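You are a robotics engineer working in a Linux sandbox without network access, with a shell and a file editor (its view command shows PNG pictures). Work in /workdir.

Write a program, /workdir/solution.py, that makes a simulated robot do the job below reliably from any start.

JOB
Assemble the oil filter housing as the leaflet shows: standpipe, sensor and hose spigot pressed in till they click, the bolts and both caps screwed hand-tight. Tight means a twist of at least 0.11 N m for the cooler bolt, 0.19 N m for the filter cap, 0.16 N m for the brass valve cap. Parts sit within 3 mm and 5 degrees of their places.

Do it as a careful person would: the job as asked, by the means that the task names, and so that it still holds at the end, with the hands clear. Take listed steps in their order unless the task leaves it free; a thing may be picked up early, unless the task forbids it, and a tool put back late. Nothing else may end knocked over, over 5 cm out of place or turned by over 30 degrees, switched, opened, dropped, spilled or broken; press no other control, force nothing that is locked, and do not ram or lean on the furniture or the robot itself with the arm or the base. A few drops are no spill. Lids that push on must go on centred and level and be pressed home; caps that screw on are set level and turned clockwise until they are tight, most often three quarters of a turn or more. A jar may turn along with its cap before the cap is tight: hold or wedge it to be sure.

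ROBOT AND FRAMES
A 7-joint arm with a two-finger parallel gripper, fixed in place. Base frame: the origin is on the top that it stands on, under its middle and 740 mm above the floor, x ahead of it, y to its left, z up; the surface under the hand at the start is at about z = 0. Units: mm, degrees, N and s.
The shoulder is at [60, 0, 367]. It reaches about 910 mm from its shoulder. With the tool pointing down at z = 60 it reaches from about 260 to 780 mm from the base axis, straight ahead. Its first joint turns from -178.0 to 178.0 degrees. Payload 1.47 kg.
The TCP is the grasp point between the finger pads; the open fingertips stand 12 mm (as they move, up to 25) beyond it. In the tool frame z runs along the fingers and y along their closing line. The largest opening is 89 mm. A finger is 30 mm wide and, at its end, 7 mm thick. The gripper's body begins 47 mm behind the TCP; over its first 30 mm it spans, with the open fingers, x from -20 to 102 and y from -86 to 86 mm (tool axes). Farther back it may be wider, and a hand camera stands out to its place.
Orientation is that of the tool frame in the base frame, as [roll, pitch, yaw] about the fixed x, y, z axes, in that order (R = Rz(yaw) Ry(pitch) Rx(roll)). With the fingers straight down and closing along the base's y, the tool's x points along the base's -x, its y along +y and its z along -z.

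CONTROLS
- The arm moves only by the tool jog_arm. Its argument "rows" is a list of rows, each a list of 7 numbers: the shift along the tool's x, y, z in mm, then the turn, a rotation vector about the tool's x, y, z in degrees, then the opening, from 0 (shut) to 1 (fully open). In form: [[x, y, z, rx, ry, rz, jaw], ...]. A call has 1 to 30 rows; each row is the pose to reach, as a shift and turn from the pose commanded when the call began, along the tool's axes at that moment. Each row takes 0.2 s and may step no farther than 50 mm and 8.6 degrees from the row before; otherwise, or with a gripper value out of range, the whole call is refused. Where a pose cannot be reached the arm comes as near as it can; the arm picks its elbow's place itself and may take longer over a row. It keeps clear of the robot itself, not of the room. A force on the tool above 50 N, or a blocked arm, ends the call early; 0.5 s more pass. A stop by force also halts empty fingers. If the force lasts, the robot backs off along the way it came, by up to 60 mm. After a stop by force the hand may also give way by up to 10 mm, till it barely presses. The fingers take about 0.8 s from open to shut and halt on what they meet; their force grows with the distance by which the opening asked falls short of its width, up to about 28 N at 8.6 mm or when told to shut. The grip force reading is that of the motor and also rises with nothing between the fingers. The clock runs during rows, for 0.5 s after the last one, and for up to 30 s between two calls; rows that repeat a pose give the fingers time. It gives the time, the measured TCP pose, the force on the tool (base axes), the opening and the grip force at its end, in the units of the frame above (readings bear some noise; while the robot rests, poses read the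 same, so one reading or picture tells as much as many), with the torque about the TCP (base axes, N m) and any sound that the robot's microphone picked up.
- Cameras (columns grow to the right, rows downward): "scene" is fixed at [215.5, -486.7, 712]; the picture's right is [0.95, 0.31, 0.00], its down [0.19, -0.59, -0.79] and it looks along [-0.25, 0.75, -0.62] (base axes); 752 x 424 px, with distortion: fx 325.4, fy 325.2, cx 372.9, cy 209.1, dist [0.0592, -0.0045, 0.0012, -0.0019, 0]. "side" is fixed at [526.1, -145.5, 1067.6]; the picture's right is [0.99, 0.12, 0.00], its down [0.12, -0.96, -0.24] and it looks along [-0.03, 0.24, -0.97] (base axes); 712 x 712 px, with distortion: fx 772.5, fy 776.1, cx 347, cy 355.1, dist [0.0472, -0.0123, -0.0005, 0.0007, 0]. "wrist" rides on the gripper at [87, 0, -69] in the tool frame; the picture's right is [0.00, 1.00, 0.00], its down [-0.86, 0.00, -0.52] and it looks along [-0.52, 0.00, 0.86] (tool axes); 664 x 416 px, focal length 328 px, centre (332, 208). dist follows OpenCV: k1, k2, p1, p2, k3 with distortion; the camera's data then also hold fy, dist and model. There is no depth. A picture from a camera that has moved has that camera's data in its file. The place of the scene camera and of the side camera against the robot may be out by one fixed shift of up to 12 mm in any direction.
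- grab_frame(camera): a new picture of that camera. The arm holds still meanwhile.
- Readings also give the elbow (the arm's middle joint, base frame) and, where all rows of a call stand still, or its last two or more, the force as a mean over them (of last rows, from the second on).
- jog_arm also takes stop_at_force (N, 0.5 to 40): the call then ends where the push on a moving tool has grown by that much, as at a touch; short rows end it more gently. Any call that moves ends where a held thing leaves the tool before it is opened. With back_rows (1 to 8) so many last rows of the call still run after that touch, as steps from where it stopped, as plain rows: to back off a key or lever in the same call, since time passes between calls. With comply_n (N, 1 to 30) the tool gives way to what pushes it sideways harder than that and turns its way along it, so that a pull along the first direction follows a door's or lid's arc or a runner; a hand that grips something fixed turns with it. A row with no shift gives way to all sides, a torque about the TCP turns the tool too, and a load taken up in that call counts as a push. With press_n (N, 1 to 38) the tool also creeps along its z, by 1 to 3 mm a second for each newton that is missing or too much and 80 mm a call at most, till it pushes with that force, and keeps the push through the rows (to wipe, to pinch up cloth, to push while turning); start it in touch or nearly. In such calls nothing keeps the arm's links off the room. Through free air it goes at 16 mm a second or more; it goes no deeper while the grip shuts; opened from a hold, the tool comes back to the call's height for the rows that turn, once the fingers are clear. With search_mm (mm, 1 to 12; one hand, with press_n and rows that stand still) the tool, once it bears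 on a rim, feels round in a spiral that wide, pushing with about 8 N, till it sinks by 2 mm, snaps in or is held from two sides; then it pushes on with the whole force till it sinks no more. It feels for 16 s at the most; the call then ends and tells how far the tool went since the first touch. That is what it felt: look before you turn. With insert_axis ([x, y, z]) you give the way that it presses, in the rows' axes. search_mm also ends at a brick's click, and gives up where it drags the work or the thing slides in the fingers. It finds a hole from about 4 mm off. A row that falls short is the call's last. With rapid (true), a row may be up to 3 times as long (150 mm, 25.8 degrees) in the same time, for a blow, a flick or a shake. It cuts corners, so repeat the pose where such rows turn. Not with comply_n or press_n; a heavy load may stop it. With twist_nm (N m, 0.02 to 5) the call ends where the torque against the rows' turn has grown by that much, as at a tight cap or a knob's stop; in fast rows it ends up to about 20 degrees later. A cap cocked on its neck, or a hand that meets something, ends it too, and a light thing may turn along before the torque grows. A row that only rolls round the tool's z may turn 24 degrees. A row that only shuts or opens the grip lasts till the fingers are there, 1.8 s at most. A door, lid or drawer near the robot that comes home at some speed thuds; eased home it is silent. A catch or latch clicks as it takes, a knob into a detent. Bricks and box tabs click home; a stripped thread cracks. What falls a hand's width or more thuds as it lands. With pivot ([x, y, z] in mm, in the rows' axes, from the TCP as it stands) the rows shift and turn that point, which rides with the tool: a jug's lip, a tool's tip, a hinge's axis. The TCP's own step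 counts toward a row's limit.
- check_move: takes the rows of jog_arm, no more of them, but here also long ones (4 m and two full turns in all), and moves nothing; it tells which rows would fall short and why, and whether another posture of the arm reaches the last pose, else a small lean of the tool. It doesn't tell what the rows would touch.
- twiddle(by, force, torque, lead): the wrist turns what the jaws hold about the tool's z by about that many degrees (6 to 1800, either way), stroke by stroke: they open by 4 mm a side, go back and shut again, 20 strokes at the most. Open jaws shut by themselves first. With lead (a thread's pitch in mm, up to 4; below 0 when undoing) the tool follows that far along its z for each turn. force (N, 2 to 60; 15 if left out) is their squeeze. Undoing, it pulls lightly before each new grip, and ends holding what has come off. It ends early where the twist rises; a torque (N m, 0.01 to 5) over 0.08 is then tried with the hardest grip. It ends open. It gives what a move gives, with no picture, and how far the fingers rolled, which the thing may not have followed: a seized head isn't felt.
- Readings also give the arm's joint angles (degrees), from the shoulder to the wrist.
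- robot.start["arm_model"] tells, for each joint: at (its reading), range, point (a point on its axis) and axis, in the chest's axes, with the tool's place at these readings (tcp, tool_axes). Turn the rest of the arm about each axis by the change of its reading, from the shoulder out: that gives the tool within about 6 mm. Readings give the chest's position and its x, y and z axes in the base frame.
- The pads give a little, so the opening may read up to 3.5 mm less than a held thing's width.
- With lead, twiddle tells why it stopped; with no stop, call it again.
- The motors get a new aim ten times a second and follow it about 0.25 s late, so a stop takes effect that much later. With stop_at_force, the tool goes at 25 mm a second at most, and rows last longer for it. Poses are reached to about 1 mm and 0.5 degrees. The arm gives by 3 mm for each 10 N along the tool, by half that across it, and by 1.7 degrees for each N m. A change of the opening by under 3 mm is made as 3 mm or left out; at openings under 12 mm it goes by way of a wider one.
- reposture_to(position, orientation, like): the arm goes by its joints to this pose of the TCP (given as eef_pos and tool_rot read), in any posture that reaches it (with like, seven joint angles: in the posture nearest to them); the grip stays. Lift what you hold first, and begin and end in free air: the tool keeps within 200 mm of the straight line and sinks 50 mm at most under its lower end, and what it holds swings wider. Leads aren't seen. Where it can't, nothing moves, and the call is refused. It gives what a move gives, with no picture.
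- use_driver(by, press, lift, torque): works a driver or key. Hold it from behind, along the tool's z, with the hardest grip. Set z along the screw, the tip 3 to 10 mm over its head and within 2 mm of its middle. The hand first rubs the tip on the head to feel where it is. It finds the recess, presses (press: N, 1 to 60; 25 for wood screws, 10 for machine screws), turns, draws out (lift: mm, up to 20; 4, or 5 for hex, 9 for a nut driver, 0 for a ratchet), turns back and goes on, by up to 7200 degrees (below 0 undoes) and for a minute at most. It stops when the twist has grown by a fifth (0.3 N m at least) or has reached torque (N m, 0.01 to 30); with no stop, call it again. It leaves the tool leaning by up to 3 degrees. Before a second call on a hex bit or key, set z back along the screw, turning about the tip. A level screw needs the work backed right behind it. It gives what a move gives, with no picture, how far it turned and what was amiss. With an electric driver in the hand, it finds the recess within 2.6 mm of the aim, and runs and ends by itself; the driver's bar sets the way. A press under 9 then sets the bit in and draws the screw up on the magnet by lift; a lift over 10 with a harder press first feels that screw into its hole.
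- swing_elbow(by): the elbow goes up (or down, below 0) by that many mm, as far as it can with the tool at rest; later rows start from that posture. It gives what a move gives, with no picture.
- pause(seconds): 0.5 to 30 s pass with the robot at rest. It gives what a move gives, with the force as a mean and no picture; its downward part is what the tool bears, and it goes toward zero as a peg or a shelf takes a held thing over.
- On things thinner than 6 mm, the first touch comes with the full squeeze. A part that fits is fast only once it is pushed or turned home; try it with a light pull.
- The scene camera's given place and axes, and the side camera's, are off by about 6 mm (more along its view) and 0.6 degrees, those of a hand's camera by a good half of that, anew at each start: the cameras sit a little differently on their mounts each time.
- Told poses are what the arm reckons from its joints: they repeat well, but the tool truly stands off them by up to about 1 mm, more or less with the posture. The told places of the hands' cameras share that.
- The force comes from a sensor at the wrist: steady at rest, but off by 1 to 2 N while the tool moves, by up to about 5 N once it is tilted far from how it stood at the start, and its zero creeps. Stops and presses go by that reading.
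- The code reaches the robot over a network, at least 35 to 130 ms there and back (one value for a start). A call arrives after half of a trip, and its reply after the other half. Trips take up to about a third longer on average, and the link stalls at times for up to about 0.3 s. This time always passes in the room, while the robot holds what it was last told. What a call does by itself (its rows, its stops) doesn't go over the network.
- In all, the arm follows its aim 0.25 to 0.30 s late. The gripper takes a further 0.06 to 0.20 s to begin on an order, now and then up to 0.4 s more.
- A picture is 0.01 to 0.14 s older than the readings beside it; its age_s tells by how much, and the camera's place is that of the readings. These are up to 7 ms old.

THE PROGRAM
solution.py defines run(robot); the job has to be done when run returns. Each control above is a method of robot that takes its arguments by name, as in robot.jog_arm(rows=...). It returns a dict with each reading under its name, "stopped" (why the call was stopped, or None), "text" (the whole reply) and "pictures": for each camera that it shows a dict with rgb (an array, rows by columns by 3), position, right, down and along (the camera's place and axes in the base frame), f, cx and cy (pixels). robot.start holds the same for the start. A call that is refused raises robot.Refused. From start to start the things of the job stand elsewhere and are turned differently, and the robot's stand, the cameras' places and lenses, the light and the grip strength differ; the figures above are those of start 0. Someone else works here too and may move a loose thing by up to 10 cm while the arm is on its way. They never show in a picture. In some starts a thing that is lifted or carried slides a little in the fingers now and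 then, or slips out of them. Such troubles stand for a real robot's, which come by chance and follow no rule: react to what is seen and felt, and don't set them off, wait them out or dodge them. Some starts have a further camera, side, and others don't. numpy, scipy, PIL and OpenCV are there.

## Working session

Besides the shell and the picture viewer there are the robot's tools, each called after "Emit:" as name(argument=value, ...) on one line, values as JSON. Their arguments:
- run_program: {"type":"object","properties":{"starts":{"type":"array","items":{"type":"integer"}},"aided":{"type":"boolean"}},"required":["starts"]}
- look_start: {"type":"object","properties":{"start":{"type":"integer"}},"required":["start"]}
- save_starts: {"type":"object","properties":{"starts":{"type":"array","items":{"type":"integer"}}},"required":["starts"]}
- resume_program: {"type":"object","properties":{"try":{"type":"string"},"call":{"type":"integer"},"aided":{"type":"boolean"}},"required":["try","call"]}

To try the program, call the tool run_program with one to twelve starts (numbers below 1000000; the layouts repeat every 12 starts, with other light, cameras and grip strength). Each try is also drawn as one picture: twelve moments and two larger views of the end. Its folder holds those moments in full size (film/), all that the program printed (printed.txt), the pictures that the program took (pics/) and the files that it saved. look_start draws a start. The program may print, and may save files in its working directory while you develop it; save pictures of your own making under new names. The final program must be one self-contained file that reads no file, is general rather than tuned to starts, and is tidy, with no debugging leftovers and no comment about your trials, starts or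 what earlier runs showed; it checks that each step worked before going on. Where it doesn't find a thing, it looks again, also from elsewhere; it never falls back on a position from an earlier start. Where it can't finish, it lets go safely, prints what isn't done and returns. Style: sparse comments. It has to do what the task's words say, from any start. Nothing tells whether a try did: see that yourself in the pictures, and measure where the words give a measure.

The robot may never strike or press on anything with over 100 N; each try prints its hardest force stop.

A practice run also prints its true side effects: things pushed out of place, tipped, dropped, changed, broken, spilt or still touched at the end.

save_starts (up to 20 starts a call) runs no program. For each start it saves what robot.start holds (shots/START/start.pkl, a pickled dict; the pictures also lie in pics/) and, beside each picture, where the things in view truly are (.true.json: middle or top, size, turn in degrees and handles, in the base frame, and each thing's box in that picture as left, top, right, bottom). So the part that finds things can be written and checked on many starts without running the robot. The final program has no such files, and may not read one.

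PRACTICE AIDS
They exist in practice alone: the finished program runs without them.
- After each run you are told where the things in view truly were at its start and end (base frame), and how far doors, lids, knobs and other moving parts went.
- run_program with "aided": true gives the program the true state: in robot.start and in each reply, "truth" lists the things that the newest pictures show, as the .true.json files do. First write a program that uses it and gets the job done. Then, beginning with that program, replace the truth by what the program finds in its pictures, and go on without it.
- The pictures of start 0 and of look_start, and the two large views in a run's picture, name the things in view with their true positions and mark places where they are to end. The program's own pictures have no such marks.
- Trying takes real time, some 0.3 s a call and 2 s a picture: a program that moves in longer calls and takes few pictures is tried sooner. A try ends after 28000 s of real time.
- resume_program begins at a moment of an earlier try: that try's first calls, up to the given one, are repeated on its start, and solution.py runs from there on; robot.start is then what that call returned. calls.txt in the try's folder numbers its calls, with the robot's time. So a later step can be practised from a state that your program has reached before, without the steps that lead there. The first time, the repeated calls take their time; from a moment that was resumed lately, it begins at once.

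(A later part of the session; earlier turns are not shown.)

```bash
cd /workdir && ls && wc -l src/*.py && cat build.py && for s in 114 116 119; do echo "== $s"; grep '^## ' runs/033_start$s/trace.txt | awk '/INJECT piston/{f=1} f{print} /GAVE UP piston|FITTED piston/{exit}' | cut -c1-200 | head -60; done
```

```text
build.py
carve.py
dev.py
ed.py
head.py
kin0.py
meas.py
mon.sh
pics
runs
shots
show.py
solution.py
src
src_bak1
src_bak2
src_bak3
src_bak4
src_bak5
src_bak6
start0
t_bolts.py
t_cand.py
t_collect.py
t_det.py
t_draw.py
t_drops.py
t_end.py
t_feat.py
t_fetch.py
t_ik.py
t_ins.py
t_lean.py
t_map.py
t_odd.py
t_plan.py
t_prof.py
t_rand.py
t_route.py
t_seq.py
t_short.py
t_station.py
t_stress.py
t_tmp.py
t_where.py
t_why.py
t_worlds.py
tq.py
tr.py
util.py
v
x_e1.py
x_e2.py
x_find.py
x_lab.py
x_noise.py
x_stress.py
x_stress2.py
x_survey.py
x_try.py
   164 src/a_base.py
   296 src/b_world.py
   317 src/c_motion.py
   303 src/d_vision.py
   346 src/e_parts.py
   184 src/f_arm.py
   371 src/g_find.py
   428 src/h_plan.py
   481 src/j_job.py
    46 src/y_debug.py
  2936 total
import glob,sys
final='final' in sys.argv
extra=[a for a in sys.argv[1:] if a.endswith('.py')]
fs=sorted(glob.glob('/workdir/src/*.py'))
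s=''.join(open(f).read() for f in fs+extra)
if final: s=''.join(l for l in s.splitlines(True) if not l.rstrip().endswith('#DBG')).rstrip()+'\n'
compile(s,'solution.py','exec')
open('/workdir/solution.py','w').write(s); print(len(s.splitlines()),'lines')
== 114
## [312] INJECT piston at [138.  13. 109.] lean 1
## [312] TROUBLE piston the piston slipped out of the fingers
## [316] changes [10.27  7.76  5.6   2.33  1.57] [[544.0, -181.0, 26.0], [525.0, -147.0, 0.0], [230.0, 127.0, 0.0], [266.0, 93.0, 0.0], [418.0, -6.0, 8.0]]
## [322] compared 0.49 [ 522.85 -160.74   14.  ] 0 <truth [1.1, -12.3, 26.0] tilt 0>
## [331] compared 0.68 [227.55 124.8   14.  ] 180 <truth [296.4, -297.8, 26.0] tilt 0>
## [331] found piston 0.68 2 [227.55 124.8   14.  ] <truth [296.4, -297.8, 26.0] tilt 0>
## [331] TROUBLE piston the part is out of the hand's reach
## [335] changes [10.07  7.37  5.08  4.3   2.91] [[544.0, -181.0, 26.0], [525.0, -148.0, 0.0], [239.0, 120.0, 0.0], [267.0, 110.0, 0.0], [330.0, 15.0, 44.0]]
## [341] compared 0.47 [ 518.07 -162.61   14.  ] 0 <truth [5.9, -10.4, 26.0] tilt 0>
## [341] compared 0.0 [245.76 113.5   14.  ] 180 <truth [278.2, -286.5, 26.0] tilt 0>
## [356] changes [10.09  8.8   6.36  3.91  3.45] [[544.0, -181.0, 26.0], [526.0, -148.0, 0.0], [230.0, 128.0, 0.0], [269.0, 109.0, 0.0], [572.0, -493.0, 0.0]]
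## [364] compared 0.5 [ 528.41 -162.84   14.  ] 0 <truth [-4.4, -10.2, 26.0] tilt 0>
## [375] compared 0.68 [227.6  123.05  14.  ] 180 <truth [296.4, -296.0, 26.0] tilt 0>
## [375] found piston 0.68 2 [227.6  123.05  14.  ] <truth [296.4, -296.0, 26.0] tilt 0>
## [375] TROUBLE piston the part is out of the hand's reach
## [379] changes [10.04  9.02  6.23  6.02  4.66] [[544.0, -181.0, 26.0], [526.0, -148.0, 0.0], [249.0, 127.0, 0.0], [230.0, 130.0, 0.0], [208.0, 165.0, 0.0]]
## [386] compared 0.5 [ 528.88 -161.43   14.  ] 0 <truth [-4.9, -11.6, 26.0] tilt 0>
## [395] compared 0.64 [266.33 120.1   14.  ] 0 <truth [257.7, -293.1, 26.0] tilt 0>
## [408] changes [10.33  8.82  4.7   4.54  2.6 ] [[544.0, -181.0, 26.0], [526.0, -147.0, 0.0], [251.0, 104.0, 0.0], [244.0, 126.0, 0.0], [208.0, 157.0, 0.0]]
## [414] compared 0.41 [ 538.74 -151.76    5.41] 92 <truth [-14.7, -21.2, 34.6] tilt 0>
## [414] compared 0.0 [241.03 118.25   7.  ] 90 <truth [283.0, -291.3, 33.0] tilt 0>
## [426] tumbled 0.7 0.77 26 tilt 154 <truth [0.5, 4.3, 6.3] tilt 0>
## [426] examined piston 0.7 0.77 [ 523.52 -177.33   33.74]
## [426] found piston 0.77 2 [ 523.52 -177.33   33.74] <truth [0.5, 4.3, 6.3] tilt 0>
## [434] tumbled 0.63 0.75 108 tilt 54 <truth [-4.9, -4.2, 15.8] tilt 0>
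## [437] tumbled 0.64 0.77 21 tilt 165 <truth [-1.0, -0.7, 11.4] tilt 0>
## [437] inspected piston 0.77 [ 1.45  5.03 -5.19] rise -75 <truth [-1.0, -0.7, 11.4] tilt 0>
## [437] DRAG piston [-49.24  -8.7    0.  ] 0.1
## [441] confirm piston 0.82 [-0.46  0.72  0.  ] 1.7
## [449] changes [10.39  8.84  4.24  4.18  3.79] [[544.0, -181.0, 26.0], [525.0, -147.0, 0.0], [219.0, 145.0, 0.0], [239.0, 118.0, 0.0], [271.0, 86.0, 0.0]]
## [457] compared 0.55 [ 531.36 -160.06   14.  ] 0 <truth [-7.4, -12.9, 26.0] tilt 0>
## [457] found piston 0.55 2 [ 531.36 -160.06   14.  ] <truth [-7.4, -12.9, 26.0] tilt 0>
## [457] DRAG piston [17.67 72.89  0.  ] 0.7
## [462] confirm piston 0.26 [-0.48  2.15 -0.  ] 0.0
## [462] TROUBLE piston the part is not seen where it was
## [468] inspected piston 0.32 [-0.16 -1.06 -0.  ] rise 90 <truth [-7.2, -11.9, 26.0] tilt 0>
## [473] changes [10.16  8.73  5.42  3.78  3.36] [[544.0, -181.0, 26.0], [525.0, -148.0, 0.0], [229.0, 128.0, 0.0], [569.0, -492.0, 0.0], [210.0, 166.0, 0.0]]
## [479] compared 0.44 [ 523.23 -158.75    7.  ] 90 <truth [0.8, -14.2, 33.0] tilt 0>
## [490] compared 0.77 [236.18 127.45  14.  ] 180 <truth [287.8, -300.4, 26.0] tilt 0>
## [500] tumbled 0.69 0.81 23 tilt 157 <truth [-3.5, 2.8, 5.7] tilt 0>
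## [500] examined piston 0.73 0.81 [ 527.53 -175.81   34.33]
## [500] found piston 0.81 2 [ 527.53 -175.81   34.33] <truth [-3.5, 2.8, 5.7] tilt 0>
## [507] tumbled 0.66 0.75 31 tilt 170 <truth [0.2, -2.6, 8.9] tilt 0>
## [509] tumbled 0.62 0.75 24 tilt 168 <truth [-2.3, -2.0, 6.3] tilt 0>
## [509] inspected piston 0.75 [-1.27  4.78 -0.64] rise -78 <truth [-2.3, -2.0, 6.3] tilt 0>
## [509] DRAG piston [20.01 22.35  0.  ] 0.1
## [514] confirm piston 0.69 [-2.02 -0.48 -0.  ] 0.3
## [523] changes [9.91 8.59 4.99 4.37 4.18] [[543.0, -180.0, 26.0], [525.0, -147.0, 0.0], [233.0, 124.0, 0.0], [218.0, 144.0, 0.0], [270.0, 85.0, 0.0]]
## [529] compared 0.4 [ 516.47 -161.33   14.  ] 180 <truth [7.5, -11.7, 26.0] tilt 0>
## [529] compared 0.0 [242.64 125.71   7.  ] 90 <truth [281.4, -298.7, 33.0] tilt 0>
## [537] tumbled 0.7 0.82 24 tilt 156 <truth [-2.5, -2.6, -11.0] tilt 0>
## [537] examined piston 0.72 0.82 [ 526.5  -170.38   51.05]
## [540] changes [9.86 8.17 4.63 4.41 4.1 ] [[544.0, -181.0, 26.0], [525.0, -147.0, 0.0], [231.0, 128.0, 0.0], [248.0, 107.0, 0.0], [254.0, 129.0, 0.0]]
## [547] compared 0.38 [ 539.87 -151.08    7.92] 90 <truth [-15.9, -21.9, 32.1] tilt 0>
## [556] compared 0.7 [228.78 125.22  14.  ] 180 <truth [295.2, -298.2, 26.0] tilt 0>
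## [566] tumbled 0.71 0.8 23 tilt 157 <truth [-3.3, 2.7, 5.5] tilt 0>
## [566] examined piston 0.69 0.8 [ 527.34 -175.65   34.48]
## [566] found piston 0.8 2 [ 527.34 -175.65   34.48] <truth [-3.3, 2.7, 5.5] tilt 0>
## [573] tumbled 0.64 0.74 26 tilt 169 <truth [-1.2, -1.5, 6.7] tilt 0>
## [576] tumbled 0.62 0.77 28 tilt 170 <truth [-0.8, -1.6, 6.4] tilt 0>
== 116
## [318] INJECT piston at [-87. -67. 104.] lean 0
## [318] TROUBLE piston the piston slipped out of the fingers
## [323] changes [12.43 10.65  1.48  1.48  1.35] [[18.0, 231.0, 8.0], [143.0, 507.0, 26.0], [-40.0, 190.0, 8.0], [265.0, 471.0, 26.0], [113.0, 649.0, 0.0]]
## [330] compared 0.71 [ 29.43 235.59  15.  ] 90 <truth [1.6, -1.6, 0.0] tilt 90>
## [330] found piston 0.71 3 [ 29.43 235.59  15.  ] <truth [1.6, -1.6, 0.0] tilt 90>
## [330] DRAG piston [48.23 13.2   0.  ] 2.7
## [335] confirm piston 0.65 [ 0.68  1.53 -0.  ] 1.9
## [339] bear 24.4:6/1 
## [340] dragged stopped in row 3: the force on the tool passed its limit at 50 N (the readings are from after the stop); the commanded pose is now the measured one [ 0.1  0.2 -0.3]
## [349] changes [11.47 10.82  2.18  1.45  1.29] [[20.0, 232.0, 8.0], [143.0, 506.0, 26.0], [82.0, 330.0, 44.0], [-15.0, 355.0, 53.0], [-20.0, 188.0, 8.0]]
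## [357] compared 0.7 [ 30.76 235.92  14.68] 99 <truth [1.2, -1.9, 0.3] tilt 90>
## [357] found piston 0.7 3 [ 30.76 235.92  14.68] <truth [1.2, -1.9, 0.3] tilt 90>
## [357] DRAG piston [49.96  2.09  0.  ] 2.6
## [363] confirm piston 0.59 [ 0.48 -1.2  -0.  ] 2.6
## [367] bear 24.3:7/1 
## [368] dragged None [0.5 0.6 0.3]
## [377] changes [11.88 10.77  3.41  2.13  1.64] [[34.0, 224.0, 0.0], [143.0, 506.0, 26.0], [-56.0, 203.0, 8.0], [-187.0, 151.0, 0.0], [116.0, 538.0, 26.0]]
## [384] compared 0.77 [ 34.88 228.2    6.35] 88 <truth [2.1, 1.8, 8.6] tilt 90>
## [396] compared 0.55 [-55.85 191.03  15.04] 90 <truth [92.8, 39.0, -0.0] tilt 90>
## [403] seat piston 0.67 [0.36 0.14 0.  ] <truth [1.5, -40.6, -43.0] tilt 90>
## [421] changes [12.01 10.83  3.14  2.01  1.94] [[32.0, 228.0, 8.0], [143.0, 507.0, 26.0], [-4.0, 186.0, 0.0], [-172.0, 154.0, 0.0], [-186.0, 124.0, 0.0]]
## [429] compared 0.77 [ 37.15 229.3   13.82] 92 <truth [-0.1, 0.7, 1.2] tilt 90>
## [429] found piston 0.77 3 [ 37.15 229.3   13.82] <truth [-0.1, 0.7, 1.2] tilt 90>
## [429] SNATCH piston 5.6 width 30.0 54.0 [-3.9  -2.64 20.48]
## [436] confirm piston 0.83 [-0.35  0.19 -0.  ] 0.6
## [440] shut 28.8 of 30.0 28.2 [-3.3 -1.1  4. ] at [ 0.57 -0.37  0.32]
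## [443] lifted 28.8 [ 0.4 -0.2 -0.4]
## [454] put down [339.29 337.96  10.82] 4.2417398038066985
## [463] inspected piston 0.75 [ 1.94 -3.75 -0.01] rise 0 <truth [-1.2, 0.8, 0.0] tilt 90>
## [463] PLAN piston 4.3 lean 90 to [ 0.   0.  90.7] stage
## [470] confirm piston 0.7 [-0.76  1.18 -0.  ] 0.7
## [474] shut 13.7 of 14 28.0 [0.1 0.2 0.1] at [-0.14 -0.28  0.05]
## [477] lifted 13.7 [ 0.4  0.1 -0.2]
## [483] inserted piston short 0.0 foot [-0.42 -0.4  90.7 ] [ 1.1  0.4 -0.4]
## [491] inspected piston 0.65 [-0.06 -0.57  0.  ] rise 90 <truth [-1.1, 0.1, 0.3] tilt 0>
## [491] PLAN piston 3.9 lean 12 to [-89. -68.  44.] 
## [499] confirm piston 0.83 [-0.14 -0.47 -0.  ] 0.0
## [503] shut 13.9 of 14 27.8 [0.5 0.4 0. ] at [ 0.08 -0.47 -0.02]
## [506] lifted 13.9 [ 0.8 -0.2 -0.3]
## [509] INJECT piston at [-64. -46. 116.] lean 0
## [509] TROUBLE piston the piston slipped out of the fingers
## [514] changes [11.94  4.73  2.38  2.15  1.96] [[44.0, 381.0, 91.0], [-63.0, 431.0, 0.0], [79.0, 313.0, 44.0], [110.0, 635.0, 0.0], [114.0, 535.0, 26.0]]
## [514] compared 0.0 [-69.84 428.21  14.  ] 0 <truth [281.8, -182.2, -7.0] tilt 90>
## [514] compared 0.74 [ 83.39 318.71  57.7 ] 180 <truth [128.6, -72.7, -50.7] tilt 90>
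## [522] seat piston 0.7 [-0.21  0.44 -0.  ] <truth [177.0, -25.0, -51.0] tilt 90>
## [522] found piston 0.7 2 [ 34.96 270.95  58.  ] <truth [177.0, -25.0, -51.0] tilt 90>
## [534] straightened [3.6, 3.6]
## [537] TROUBLE piston the fingers found nothing in the seat
## [542] changes [11.9   2.87  2.16  1.67  1.33] [[44.0, 380.0, 91.0], [-62.0, 442.0, 0.0], [75.0, 320.0, 44.0], [-94.0, 459.0, 0.0], [270.0, 624.0, 26.0]]
## [542] compared 0.0 [-60.7  432.47  14.  ] 180 <truth [272.7, -186.5, -7.0] tilt 90>
## [542] compared 0.0 [ 85.88 318.79  57.7 ] 0 <truth [126.1, -72.8, -50.7] tilt 90>
## [548] seat piston 0.66 [-0.34 -0.03 -0.  ] <truth [177.2, -24.5, -51.0] tilt 90>
## [563] changes [11.9   2.06  1.79  1.68  1.56] [[44.0, 380.0, 91.0], [79.0, 312.0, 44.0], [-60.0, 289.0, 44.0], [110.0, 635.0, 0.0], [114.0, 535.0, 26.0]]
## [563] compared 0.75 [ 83.35 318.74  57.7 ] 180 <truth [128.7, -72.7, -50.7] tilt 90>
## [563] compared 0.0 [-50.38 287.22  57.7 ] 180 <truth [262.4, -41.2, -50.7] tilt 90>
## [571] seat piston 0.64 [ 0.46  0.01 -0.  ] <truth [176.4, -24.5, -51.0] tilt 90>
## [600] seat piston 0.65 [ 0.26  0.05 -0.  ] <truth [176.6, -24.6, -51.0] tilt 90>
## [692] tumbled 0.47 0.64 27 tilt 125 <truth [33.3, -392.9, -11.2] tilt 90>
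## [692] examined piston 0.66 0.64 [178.66 638.91  18.2 ]
## [697] tumbled 0.41 0.58 66 tilt 154 <truth [34.9, -377.8, -8.4] tilt 90>
== 119
## [292] INJECT piston at [ 50. -48. 108.] lean 0
## [292] TROUBLE piston the piston slipped out of the fingers
## [298] changes [10.37  9.75  4.76  2.9   1.73] [[620.0, 188.0, 26.0], [551.0, 190.0, 44.0], [229.0, 266.0, 0.0], [265.0, 251.0, 0.0], [481.0, 207.0, 91.0]]
## [304] compared 0.73 [555.88 186.32  57.7 ] 0 <truth [0.1, 0.7, 0.3] tilt 0>
## [304] found piston 0.73 3 [555.88 186.32  57.7 ] <truth [0.1, 0.7, 0.3] tilt 0>
## [304] PLAN piston 3.4 lean 0 to [-89. -68.  44.] 
## [312] confirm piston 0.71 [-2.35  0.58 -0.  ] 0.0
## [316] shut 14.0 of 14 28.2 [-0.2  0.8  0.4] at [-0.73 -0.09 -0.37]
## [319] lifted 14.0 [ 0.3  0.3 -0.4]
## [322] INJECT piston at [ -1. -52. 111.] lean 0
## [322] TROUBLE piston the piston slipped out of the fingers
## [327] changes [11.62 10.42  2.61  1.13  1.  ] [[495.0, 185.0, 44.0], [552.0, 191.0, 44.0], [252.0, 256.0, 0.0], [598.0, 249.0, 8.0], [681.0, 79.0, 26.0]]
## [333] compared 0.78 [486.41 168.07  57.7 ] 180 <truth [12.6, 13.9, -6.7] tilt 90>
## [333] compared 0.37 [263.84 261.24   6.95] 90 <truth [235.2, -79.2, 44.0] tilt 90>
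## [354] seat piston 0.63 [-0.46  0.03 -0.  ] <truth [83.5, 15.4, -7.0] tilt 90>
## [390] tumbled 0.48 0.49 123 tilt 48 <truth [-131.1, 116.4, 18.0] tilt 90>
## [390] examined piston 0.6 0.48 [628.79  60.79  27.61]
## [394] tumbled 0.58 0.78 156 tilt 156 <truth [-95.1, 29.6, 52.5] tilt 90>
## [394] examined piston 0.59 0.78 [594.05 152.44  -1.54]
## [431] seat piston 0.67 [ 0.1   0.57 -0.  ] <truth [82.9, 14.9, -7.0] tilt 90>
## [468] tumbled 0.64 0.7 30 tilt 108 <truth [-75.3, 8.1, 9.4] tilt 90>
## [468] examined piston 0.65 0.7 [574.34 173.87  41.59]
## [473] tumbled 0.51 0.63 51 tilt 134 <truth [-117.1, 118.0, 22.0] tilt 90>
## [473] examined piston 0.64 0.63 [616.1   63.97  29.01]
## [478] tumbled 0.51 0.59 53 tilt 140 <truth [-114.9, -58.5, 17.6] tilt 90>
## [478] examined piston 0.63 0.59 [613.93 240.52  33.4 ]
## [483] tumbled 0.44 0.57 15 tilt 71 <truth [-265.3, -74.2, 30.1] tilt 90>
## [483] examined piston 0.63 0.57 [764.28 256.24  20.9 ]
## [487] tumbled 0.4 0.55 69 tilt 25 <truth [-239.5, -65.3, 12.0] tilt 90>
## [487] examined piston 0.6 0.55 [738.55 247.26  39.04]
## [491] tumbled 0.54 0.75 18 tilt 18 <truth [-93.2, 36.6, 41.5] tilt 90>
## [491] examined piston 0.6 0.75 [592.24 145.35   9.47]
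## [496] tumbled 0.49 0.56 64 tilt 130 <truth [-136.7, 117.4, 30.3] tilt 90>
## [496] examined piston 0.6 0.56 [635.75  64.64  20.65]
## [501] tumbled 0.42 0.48 50 tilt 134 <truth [-163.6, 90.6, 23.8] tilt 90>
## [501] examined piston 0.58 0.48 [662.6   91.41  27.25]
## [506] tumbled 0.56 0.49 46 tilt 136 <truth [-90.4, 24.1, 41.9] tilt 90>
## [506] examined piston 0.56 0.56 [588.99 159.28  10.12]
## [511] tumbled 0.58 0.58 8 tilt 104 <truth [-120.5, -82.5, 20.8] tilt 90>
## [511] examined piston 0.56 0.58 [618.97 264.82  31.57]
## [529] found piston 0.7 2 [574.34 173.87  41.59] <truth [-75.3, 8.1, 9.4] tilt 90>
## [537] tumbled 0.6 0.58 141 tilt 40 <truth [-74.4, 11.1, 12.4] tilt 90>
## [539] tumbled 0.61 0.57 16 tilt 122 <truth [-75.2, 5.3, 8.3] tilt 90>
## [539] inspected piston 0.61 [-2.24  3.16  3.48] rise -17 <truth [-73.1, 5.0, 5.9] tilt 90>
## [543] changes [10.85 10.38  4.43  1.61  1.41] [[503.0, 182.0, 44.0], [551.0, 191.0, 44.0], [250.0, 255.0, 0.0], [381.0, 292.0, 8.0], [601.0, 153.0, 26.0]]
## [551] compared 0.66 [501.32 179.19  57.7 ] 0 <truth [-2.3, 2.8, -6.7] tilt 90>
## [551] found piston 0.66 3 [501.32 179.19  57.7 ] <truth [-2.3, 2.8, -6.7] tilt 90>
## [551] PLAN piston 3.6 lean 0 to [-89. -68.  44.] 
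## [559] confirm piston 0.55 [ 1.87  5.8  -0.  ] 0.0
## [564] inspected orange seal 0.87 [-0.06 -0.08  0.  ] rise 90 <truth [0.5, -0.1, 0.0] tilt 0>
## [570] inspected bolt 0.8 [ 0.16  0.08 -0.04] rise -4 <truth [-0.4, 0.6, 0.5] tilt 90>
## [576] inspected spigot 0.92 [-0.3   0.17 -0.  ] rise -7 
## [584] inspected bolt 0.75 [ 0.03 -0.16  0.25] rise -4 <truth [0.5, 0.5, 0.5] tilt 90>
## [586] inspected piston 0.76 [-1.6  -4.96 -0.  ] rise 90 <truth [-2.6, 2.0, -6.7] tilt 90>
## [586] TROUBLE piston the fingers met something on the way down
## [590] inspected piston 0.65 [-1.55  1.82  0.  ] rise 90 <truth [-1.0, 0.1, -6.7] tilt 90>
## [590] PLAN piston 3.7 lean 0 to [-89. -68.  44.] 
## [598] confirm piston 0.56 [ 5.09  4.81 -0.  ] 0.0
## [603] inspected orange seal 0.86 [-0.04  0.6   0.  ] rise 90 <truth [0.5, -0.7, 0.0] tilt 0>
## [609] inspected bolt 0.81 [0.04 0.02 0.03] rise -5 <truth [-0.5, 0.5, 0.4] tilt 90>
```

```bash
cd /workdir && cat src/g_find.py
```

```text
# ---------------------------------------------------------------- looking for things

NEEDED = {"cooler": 1, "filter cap": 1, "filter": 1, "standpipe": 1, "brass cap": 1, "sensor": 1, "orange seal": 2,
          "green seal": 2, "spring": 1, "spigot": 1, "piston": 1, "bolt": 4}


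class Scout:
    """Keeps the world's picture of the bench up to date."""

    def __init__(self, arm, world):
        self.arm, self.world = arm, world
        self.look = arm.look
        self.hints, self.ghosts = [], []
        self.memory = None

    def find_station(self):
        """Find the rack, the housing and the leaflet, and calibrate the hand camera."""
        arm, world = self.arm, self.world
        views = []
        for rack in self.rack_guesses():
            world.rack, world.housing = rack, Place(rack.at([-160, 85, 0]), rack.yaw)
            try:
                views = [self.look(world.housing.at([60, 0, 30]), 420, upper=120)]
            except Failed:
                continue
            score, housing = spot_housing(views[0], world.housing)
            if score > 0.7:
                break
        else:
            raise Failed("the housing was not found")
        _, pos, R = register(views[0], housing_outline(), housing, 8, (0, -2, 2), [])
        world.housing = housing = Place(pos[:2], yaw_of(R[:, 0]))
        views.append(self.look(housing.at([-60, 115, 10]), 430, (30, 15, 45), upper=120,
                               prefer=lambda axes: 2 * (1 - abs(axes[:, 0] @ housing.R[:, 0]))))
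        world.leaflet = find_leaflet(views, housing, world.housing_solids() + STAND)
        close = []
        for slants in ((0, 15, 30), (35, 25, 15), (35, 25, 15), (35, 25, 15), (10, 25, 0)):
            close.append(self.look(housing.at([-15, -20, DECK]), 225, slants, avoid=close,
                                   prefer=lambda axes: sum(2 * max(0, axes[:, 0] @ v.axes[:, 0]) ** 2 for v in close)))
        arm.mount, world.housing = calibrate(close, housing, world.housing_solids()[-1:])
        views += close + [self.look(world.rack.at([81, 78, RACK_TOP]), 270)]
        for view in views:
            view.remount(arm.mount)
        world.rack = fit_rack(views, world.rack, world.housing_solids() + STAND, 40)
        say("station", world.housing.origin, world.housing.yaw)  #DBG
        return views

    def rack_guesses(self):
        """Where the rack may be: first by the fixed cameras, then by a look round with the hand."""
        pictures = self.arm.robot.start["pictures"]
        for camera in sorted(pictures):
            score, place = spot_rack(self.arm.make_view(pictures[camera], camera))
            if score > 0.7:
                yield place
        for bearing in (0, 45, 90, -45, -90):
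            self.world.rack = self.world.housing = None
            try:
                views = [self.look(heading(bearing) * 520, 620, (15, 30), upper=120), self.arm.view("scene")]
            except Failed:
                continue
            for view in views:
                score, place = spot_rack(view)
                if score > 0.6:
                    yield place

    def missing(self, kinds):
        return [k for k in kinds if sum(p.kind == k for p in self.world.parts) < NEEDED[k]]

    def around(self, part):
        return [s for s in self.world.solids([part]) if s.distance(part.middle) < 250]

    def weigh(self, part, views, solids=None, least=0.5):
        """Fit a part to the nearest of the pictures that should show it."""
        solids = self.around(part) if solids is None else solids
        views = sorted(views, key=lambda v: norm(v.eye - part.middle))
        views = [v for v in views if norm(v.eye - part.middle) < 480 and v.shows(v.project(part.middle), -20)
                 and rating(v, part, solids)[1] > least][:5]
        if not views:
            return part.moved(part.pos, part.R)
        stereo = max(angle(a.eye - part.middle, b.eye - part.middle) for a in views for b in views) > 20
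        found = refine(views, part, solids, 2.5 if stereo else 0.7, 9 if part.lying and stereo else 0.1)
        rested = self.rested(found)
        if rested is not None:
            found = refine(views, rested, solids, 0.05, 0.1, (2, 1.5, 1.2))
        found.views = views
        return found

    def rested(self, part):
        """A part put down exactly on the level floor that it nearly rests on, or None."""
        if part.kind == "cooler":
            return settled(part) if 0.6 < angle(part.axis, UP) < 2.5 and part.pos[2] < 4 else None
        floors = {self.world.floor(part.pos + part.axis * s) for s in np.linspace(0, part.length, 4)}
        rise = 90 - angle(part.axis, UP)
        if not part.lying or len(floors) > 1 or (part.kind != "bolt" and abs(rise - LYING[part.kind]) > 5):
            return None
        R = frame(heading(yaw_of(part.axis), rise if part.kind == "bolt" else LYING[part.kind]), UP)
        rested = resting(part.kind, part.middle, part.length / 2, R, floors.pop())
        return rested if abs(rested.middle[2] - part.middle[2]) < 2.5 else None

    def plausible(self, part):
        """Whether a part could lie there: in nothing else, on something, and not ruled out before."""
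        if part.kind == "cooler":
            # It pushes loose parts aside, or rests on them.
            fixed = self.world.solids([p for p in self.world.parts if not p.fitted])
            return -3.5 < part.room(fixed) < 25 and self.trusted(part)
        depth = 7 if part.kind in ("piston", "spring") else 20 if part.middle[2] > RIM + 55 else 3.5
        return -depth < part.room(self.world.solids([part], cup=False)) < 4.5 and self.trusted(part)

    def trusted(self, part):
        return sum(g.kind == part.kind and norm(g.middle - part.middle) < 10 for g in self.ghosts) < 2

    def examine(self, part, count=2, views=()):
        """Add pictures of a part from near, from across its axis if it lies."""
        across, views = np.cross(UP, part.axis), list(views)
        for _ in range(count):
            try:
                views.append(self.look(part.middle, 205 + part.radius, (25, 10, 38), avoid=views, upper=part.radius + 3,
                                       prefer=lambda axes: 2.5 * (across @ across * 0.42 - abs(axes[:, 2] @ across))))
            except Failed:
                break
        return views

    def match(self, part, views, stray=False):
        """The best fit to these pictures near a part's pose; a stray part may be turned any way."""
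        solids, guesses = self.around(part), [part]
        for view in views:
            guesses.append(search(view, part, 6, solids))
        if part.kind == "bolt" and part.lying:
            for rise, flip in ((15, 0), (-15, 0), (0, 180)):
                R = frame(heading(yaw_of(part.axis) + flip, rise), UP)
                guesses.append(search(views[0], part.posed(part.middle, R), 6, solids))
        found = max((self.weigh(guess, views, solids) for guess in guesses), key=lambda p: p.score)
        if stray and part.kind != "cooler" and len(views) > 1:
            other = tumbled(views, part, solids)
            say("tumbled", round(found.score, 2), round(other.score, 2), round(angle(other.axis, found.axis)), "tilt", round(angle(other.axis, UP)), off_truth(self.arm, other))  #DBG
            if other.score > found.score + 0.05:
                found, other.views = other, views
        return found

    def inspect(self, part):
        """Look at a known part again. Tells whether it is still there, and brings its pose up to date."""
        views = self.examine(part, 3 if part.stray else 1 + part.lying)
        if not views:
            return True
        found = self.match(part, views, part.stray)
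        if found.score < 0.75:
            views = self.examine(part, 1, views)
            found = self.match(part, views, part.stray)
        say("inspected", part.kind, round(found.score, 2), found.middle - part.middle, "rise", round(90 - angle(found.axis, UP)), off_truth(self.arm, found))  #DBG
        if found.score < (0.53 if norm(found.middle - part.middle) < 2.5 else 0.62):
            return False
        part.pos, part.R, part.score, part.views = found.pos, found.R, found.score, found.views
        return True

    def confirm(self, part, view):
        """The part as a picture taken just before the grip shows it, or None if it is not there."""
        solids = self.around(part)
        if rating(view, part, solids)[1] < 0.45:
            say("confirm: not in view")  #DBG
            return part
        guesses = [part, search(view, part, 5, solids)]
        found = max((refine([view], guess, solids, 0.05) for guess in guesses), key=lambda p: p.score)
        say("confirm", part.kind, round(found.score, 2), found.middle - part.middle, round(angle(found.axis, part.axis), 1))  #DBG
        if found.score < 0.5 or (part.lying and norm(found.middle - part.middle) > 3):
            return None
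        if part.lying or part.kind == "cooler":
            found = refine([view] + part.views[:2], part if part.lying else found, solids, 0.05, 0.1, (2.5, 1.5, 1.2))
        return found

    def review(self, where):
        """Make sure of the loose parts round a point at which the hand has met something."""
        for part in [p for p in self.world.parts if not p.fitted and norm(p.middle - where) < 200]:
            if not self.inspect(part):
                self.lose(part)

    def lose(self, part, where=None, spread=0.0):
        """Forget where a part is, but for a place to begin looking."""
        self.world.parts = [p for p in self.world.parts if p is not part]
        self.hints += part.hints + [(part.kind, part.middle if where is None else where, spread)]

    def doubt(self, part):
        """Forget a part that was not where it seemed to be; the second time, that place is ruled out."""
        self.ghosts.append(part)
        self.lose(part)

    def expect(self, part):
        """Take note of a part that has just been put in its place."""
        self.ghosts = [g for g in self.ghosts if norm(g.middle - part.middle) > 20]
        self.world.parts.append(part)

    def memorise(self, part, seat):
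        """Keep a picture of the way that a part is to go; if it falls, it shows as what has changed."""
        middle = (part.middle + seat.part.middle) / 2
        way = unit(part.middle - seat.part.middle)
        try:
            view = self.look(middle, 340, prefer=lambda axes: 1 - abs(axes[:, 0] @ way), upper=70)
            self.memory = (part.kind, part.middle, view, self.arm.q, self.arm.gap)
        except Failed:
            self.memory = None

    def compare(self, kind):
        """Look for a part where the bench differs from the picture that was kept."""
        if self.memory is None or self.memory[0] != kind or not self.missing([kind]):
            return
        _, origin, before, q, gap = self.memory
        self.arm.go(q)
        self.arm.set_gap(gap)
        view, solids = self.arm.view(), self.world.solids()
        for point in [p for p in changes(before, view, self.world) if norm((p - origin)[:2]) > 14][:2]:
            guess = pose_at(view, kind, point, solids, True)
            views = self.examine(guess, 3)
            guesses = [guess] + [pose_at(v, kind, point, solids, True) for v in views]
            found = max((self.match(g, views) for g in guesses if views), key=lambda p: p.score, default=guess)
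            say("compared", round(found.score, 2), found.middle, round(angle(found.axis, UP)), off_truth(self.arm, found))  #DBG
            if found.score > 0.55 and self.plausible(found):
                return self.accept(found, True)

    def locate(self, kind):
        """The loose parts of a kind, at least one; whatever has been lost is looked for first."""
        for attempt in range(5):
            for part in self.world.loose(kind):
                if not part.inspected:
                    part.inspected = self.inspect(part)
                    if not part.inspected:
                        (self.doubt if part.stray else self.lose)(part)
            while self.hints:
                lost, where, spread = hint = self.hints.pop()
                known = self.world.loose(lost)
                self.compare(lost)
                self.survey([lost], [], where * (1, 1, 0), 140 + min(spread, 150), True)
                for part in self.world.loose(lost):
                    # Should it prove to be something else, the search goes on from here.
                    part.hints = part.hints if part in known else [hint]
            if not self.world.loose(kind):
                self.survey([kind], [], unusual=True)
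            if self.world.loose(kind) and all(p.inspected for p in self.world.loose(kind)):
                return self.world.loose(kind)
            if attempt and not self.world.loose(kind):
                break
        raise Failed(f"no {kind} was found")

    def take_stock(self, views):
        """Find all parts: first those that stand in the rack, then the rest."""
        for kind, seats in RACK_SEATS.items():
            for seat in seats:
                found = self.weigh(Part(kind, self.world.rack.at(seat), np.eye(3)), views)
                if found.score > 0.74 and norm(found.pos - self.world.rack.at(seat)) < 5:
                    self.accept(found)
        self.survey(list(NEEDED), views)

    def accept(self, part, inspected=False, stray=False):
        say("found", part.kind, round(part.score, 2), len(part.views), part.middle, off_truth(self.arm, part))  #DBG
        part.inspected = not stray and (inspected or (not part.lying and part.kind != "cooler"))
        part.stray = stray
        self.world.parts.append(part)

    def survey(self, kinds, views, centre=None, reach=640, unusual=False):
        """Look over the bench, or round a point, until all parts of these kinds are known."""
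        world = self.world
        cells, worth = self.cells(centre, reach)
        patience = 10 if centre is None else 3
        centre = world.housing.origin if centre is None else centre
        views, done, leads, doubtful = list(views), 0, [], []
        seats = [seat for kind in kinds * unusual for seat in world.open_seats(kind)
                 if norm((seat.part.pos - centre)[:2]) < reach - 70 and self.trusted(seat.part)]
        for _ in range(45):
            seats = [seat for seat in seats if not self.try_seat(seat, views)]
            for view in views[done:]:
                worth *= np.where(self.covered(view, cells), 0.12, 1.0)
                for kind in self.missing(kinds):
                    leads += candidates(view, kind, world, centre, reach, unusual)
                    leads = self.sift(leads, views, kind, unusual)
            done = len(views)
            if not self.missing(kinds):
                return
            leads = [p for p in leads if p.kind in self.missing(kinds) and self.plausible(p)
                     and all(p.kind != d.kind or norm(p.middle - d.middle) > 10 for d in doubtful)]
            best = max(leads, key=lambda p: p.score, default=None)
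            density = np.exp(-(norm(cells[:, None] - cells) / 110) ** 2) @ worth * np.sqrt(worth)
            if best is not None and patience and best.score > (0.7 if density.max() > 0.8 else 0.56):
                leads.remove(best)
                close = self.examine(best)
                views += close
                found = self.match(best, close, unusual) if close else best
                say("examined", found.kind, round(best.score, 2), round(found.score, 2), found.middle)  #DBG
                if found.score > 0.72 and self.plausible(found):
                    self.accept(found, True, unusual)
                else:
                    doubtful += [found, best.moved(best.pos, best.R)]
                    patience -= 1
            elif density.max() > 0.12:
                target = cells[density.argmax()]
                worth[norm(cells - target) < 40] *= 0.3
                try:
                    views.append(self.look(target, min(330, 200 + reach / 2), upper=3))
                except Failed:
                    worth[norm(cells - target) < 70] = 0
            else:
                break
        for part in sorted(doubtful, key=lambda p: -p.score):
            if part.score > (0.58 if reach > 300 else 0.66) and self.missing([part.kind]) and self.plausible(part):
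                self.accept(part, True, unusual)

    def try_seat(self, seat, views):
        """Look whether a lost part stands in a seat. Tells whether that is settled."""
        part = seat.part
        if not self.missing([part.kind]) or any(map(seat.holds, self.world.loose(part.kind))):
            return True
        if not any(norm(v.eye - part.middle) < 330 and rating(v, part, self.around(part))[1] > 0.3 for v in views):
            return False
        if self.weigh(part, views, least=0.3).score < 0.6:
            return False
        # From straight above an empty seat looks much like its part.
        found = self.weigh(part, self.examine(part), least=0.3)
        say("seat", part.kind, round(found.score, 2), found.pos - part.pos, off_truth(self.arm, found))  #DBG
        if found.score > 0.7 and norm(found.pos - part.pos) < 3:
            self.accept(found, True, part.kind in SEALS)
        return True

    def make_room(self, part, views):
        """Forget the loose parts that were where this one is, and are no longer seen there."""
        for other in [p for p in self.world.parts if not p.fitted and part.room(p.solids()) < -3.5]:
            seen = self.weigh(other, views)
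            if seen.views and seen.score < 0.5:
                self.lose(other)

    def sift(self, leads, views, kind, unusual):
        """Weigh the new leads of a kind against all pictures, and take the sure ones as found."""
        keep = [p for p in leads if p.kind != kind]
        for part in sorted((p for p in leads if p.kind == kind), key=lambda p: -p.score):
            known = any(p.kind == kind and norm(p.middle - part.middle) < 4 and p.axis @ part.axis > 0.9 for p in keep)
            if part.score < 0.5 or known:
                continue
            if not part.views:
                part = self.weigh(part, views)
            if unusual and part.score > 0.75:
                self.make_room(part, views)
            if part.score < 0.5 or not self.plausible(part):
                continue
            if part.score > (0.8 if len(part.views) > 1 else 0.88) and self.missing([kind]):
                self.accept(part, False, unusual)
            else:
                keep.append(part)
        return keep

    def cells(self, centre, reach):
        """Points where a part could lie, and how much each is worth a look."""
        world = self.world
        if centre is None:
            local = level_grid((-570, -360), (541, 361), 30, 0).reshape(-1, 3)
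            cells, spread = world.housing.at(local), norm(local / (470, 290, 1))
        else:
            cells = level_grid(centre - reach, centre + reach + 1, 25, 0).reshape(-1, 3)
            spread = norm((cells - centre)[:, :2]) / reach * 1.25
        cells[:, 2] = [world.floor(c) + 10 for c in cells]
        keep = (clearance(cells, 0.0, world.solids()) > 4) & (spread < 1.35) & (norm(cells - SHOULDER) < 1050)
        if world.leaflet is not None:
            x, y, _ = world.leaflet.local(cells).T
            keep &= (y < 0) | (np.abs(x) > LEAFLET[0] / 2)
        return cells[keep], np.exp(-spread[keep] ** 4)

    def covered(self, view, cells):
        around = cells[:, None] + ring(4) * 14
        seen = view.shows(view.project(around), 12).all(1) & (norm(cells - view.eye) < 430)
        if seen.any():
            solids = self.world.solids()
            inside = clearance(around[seen], 0.0, solids) < 2
            seen[seen] = (~hidden(around[seen], view.eye, solids) | inside).all(1)
        return seen
```

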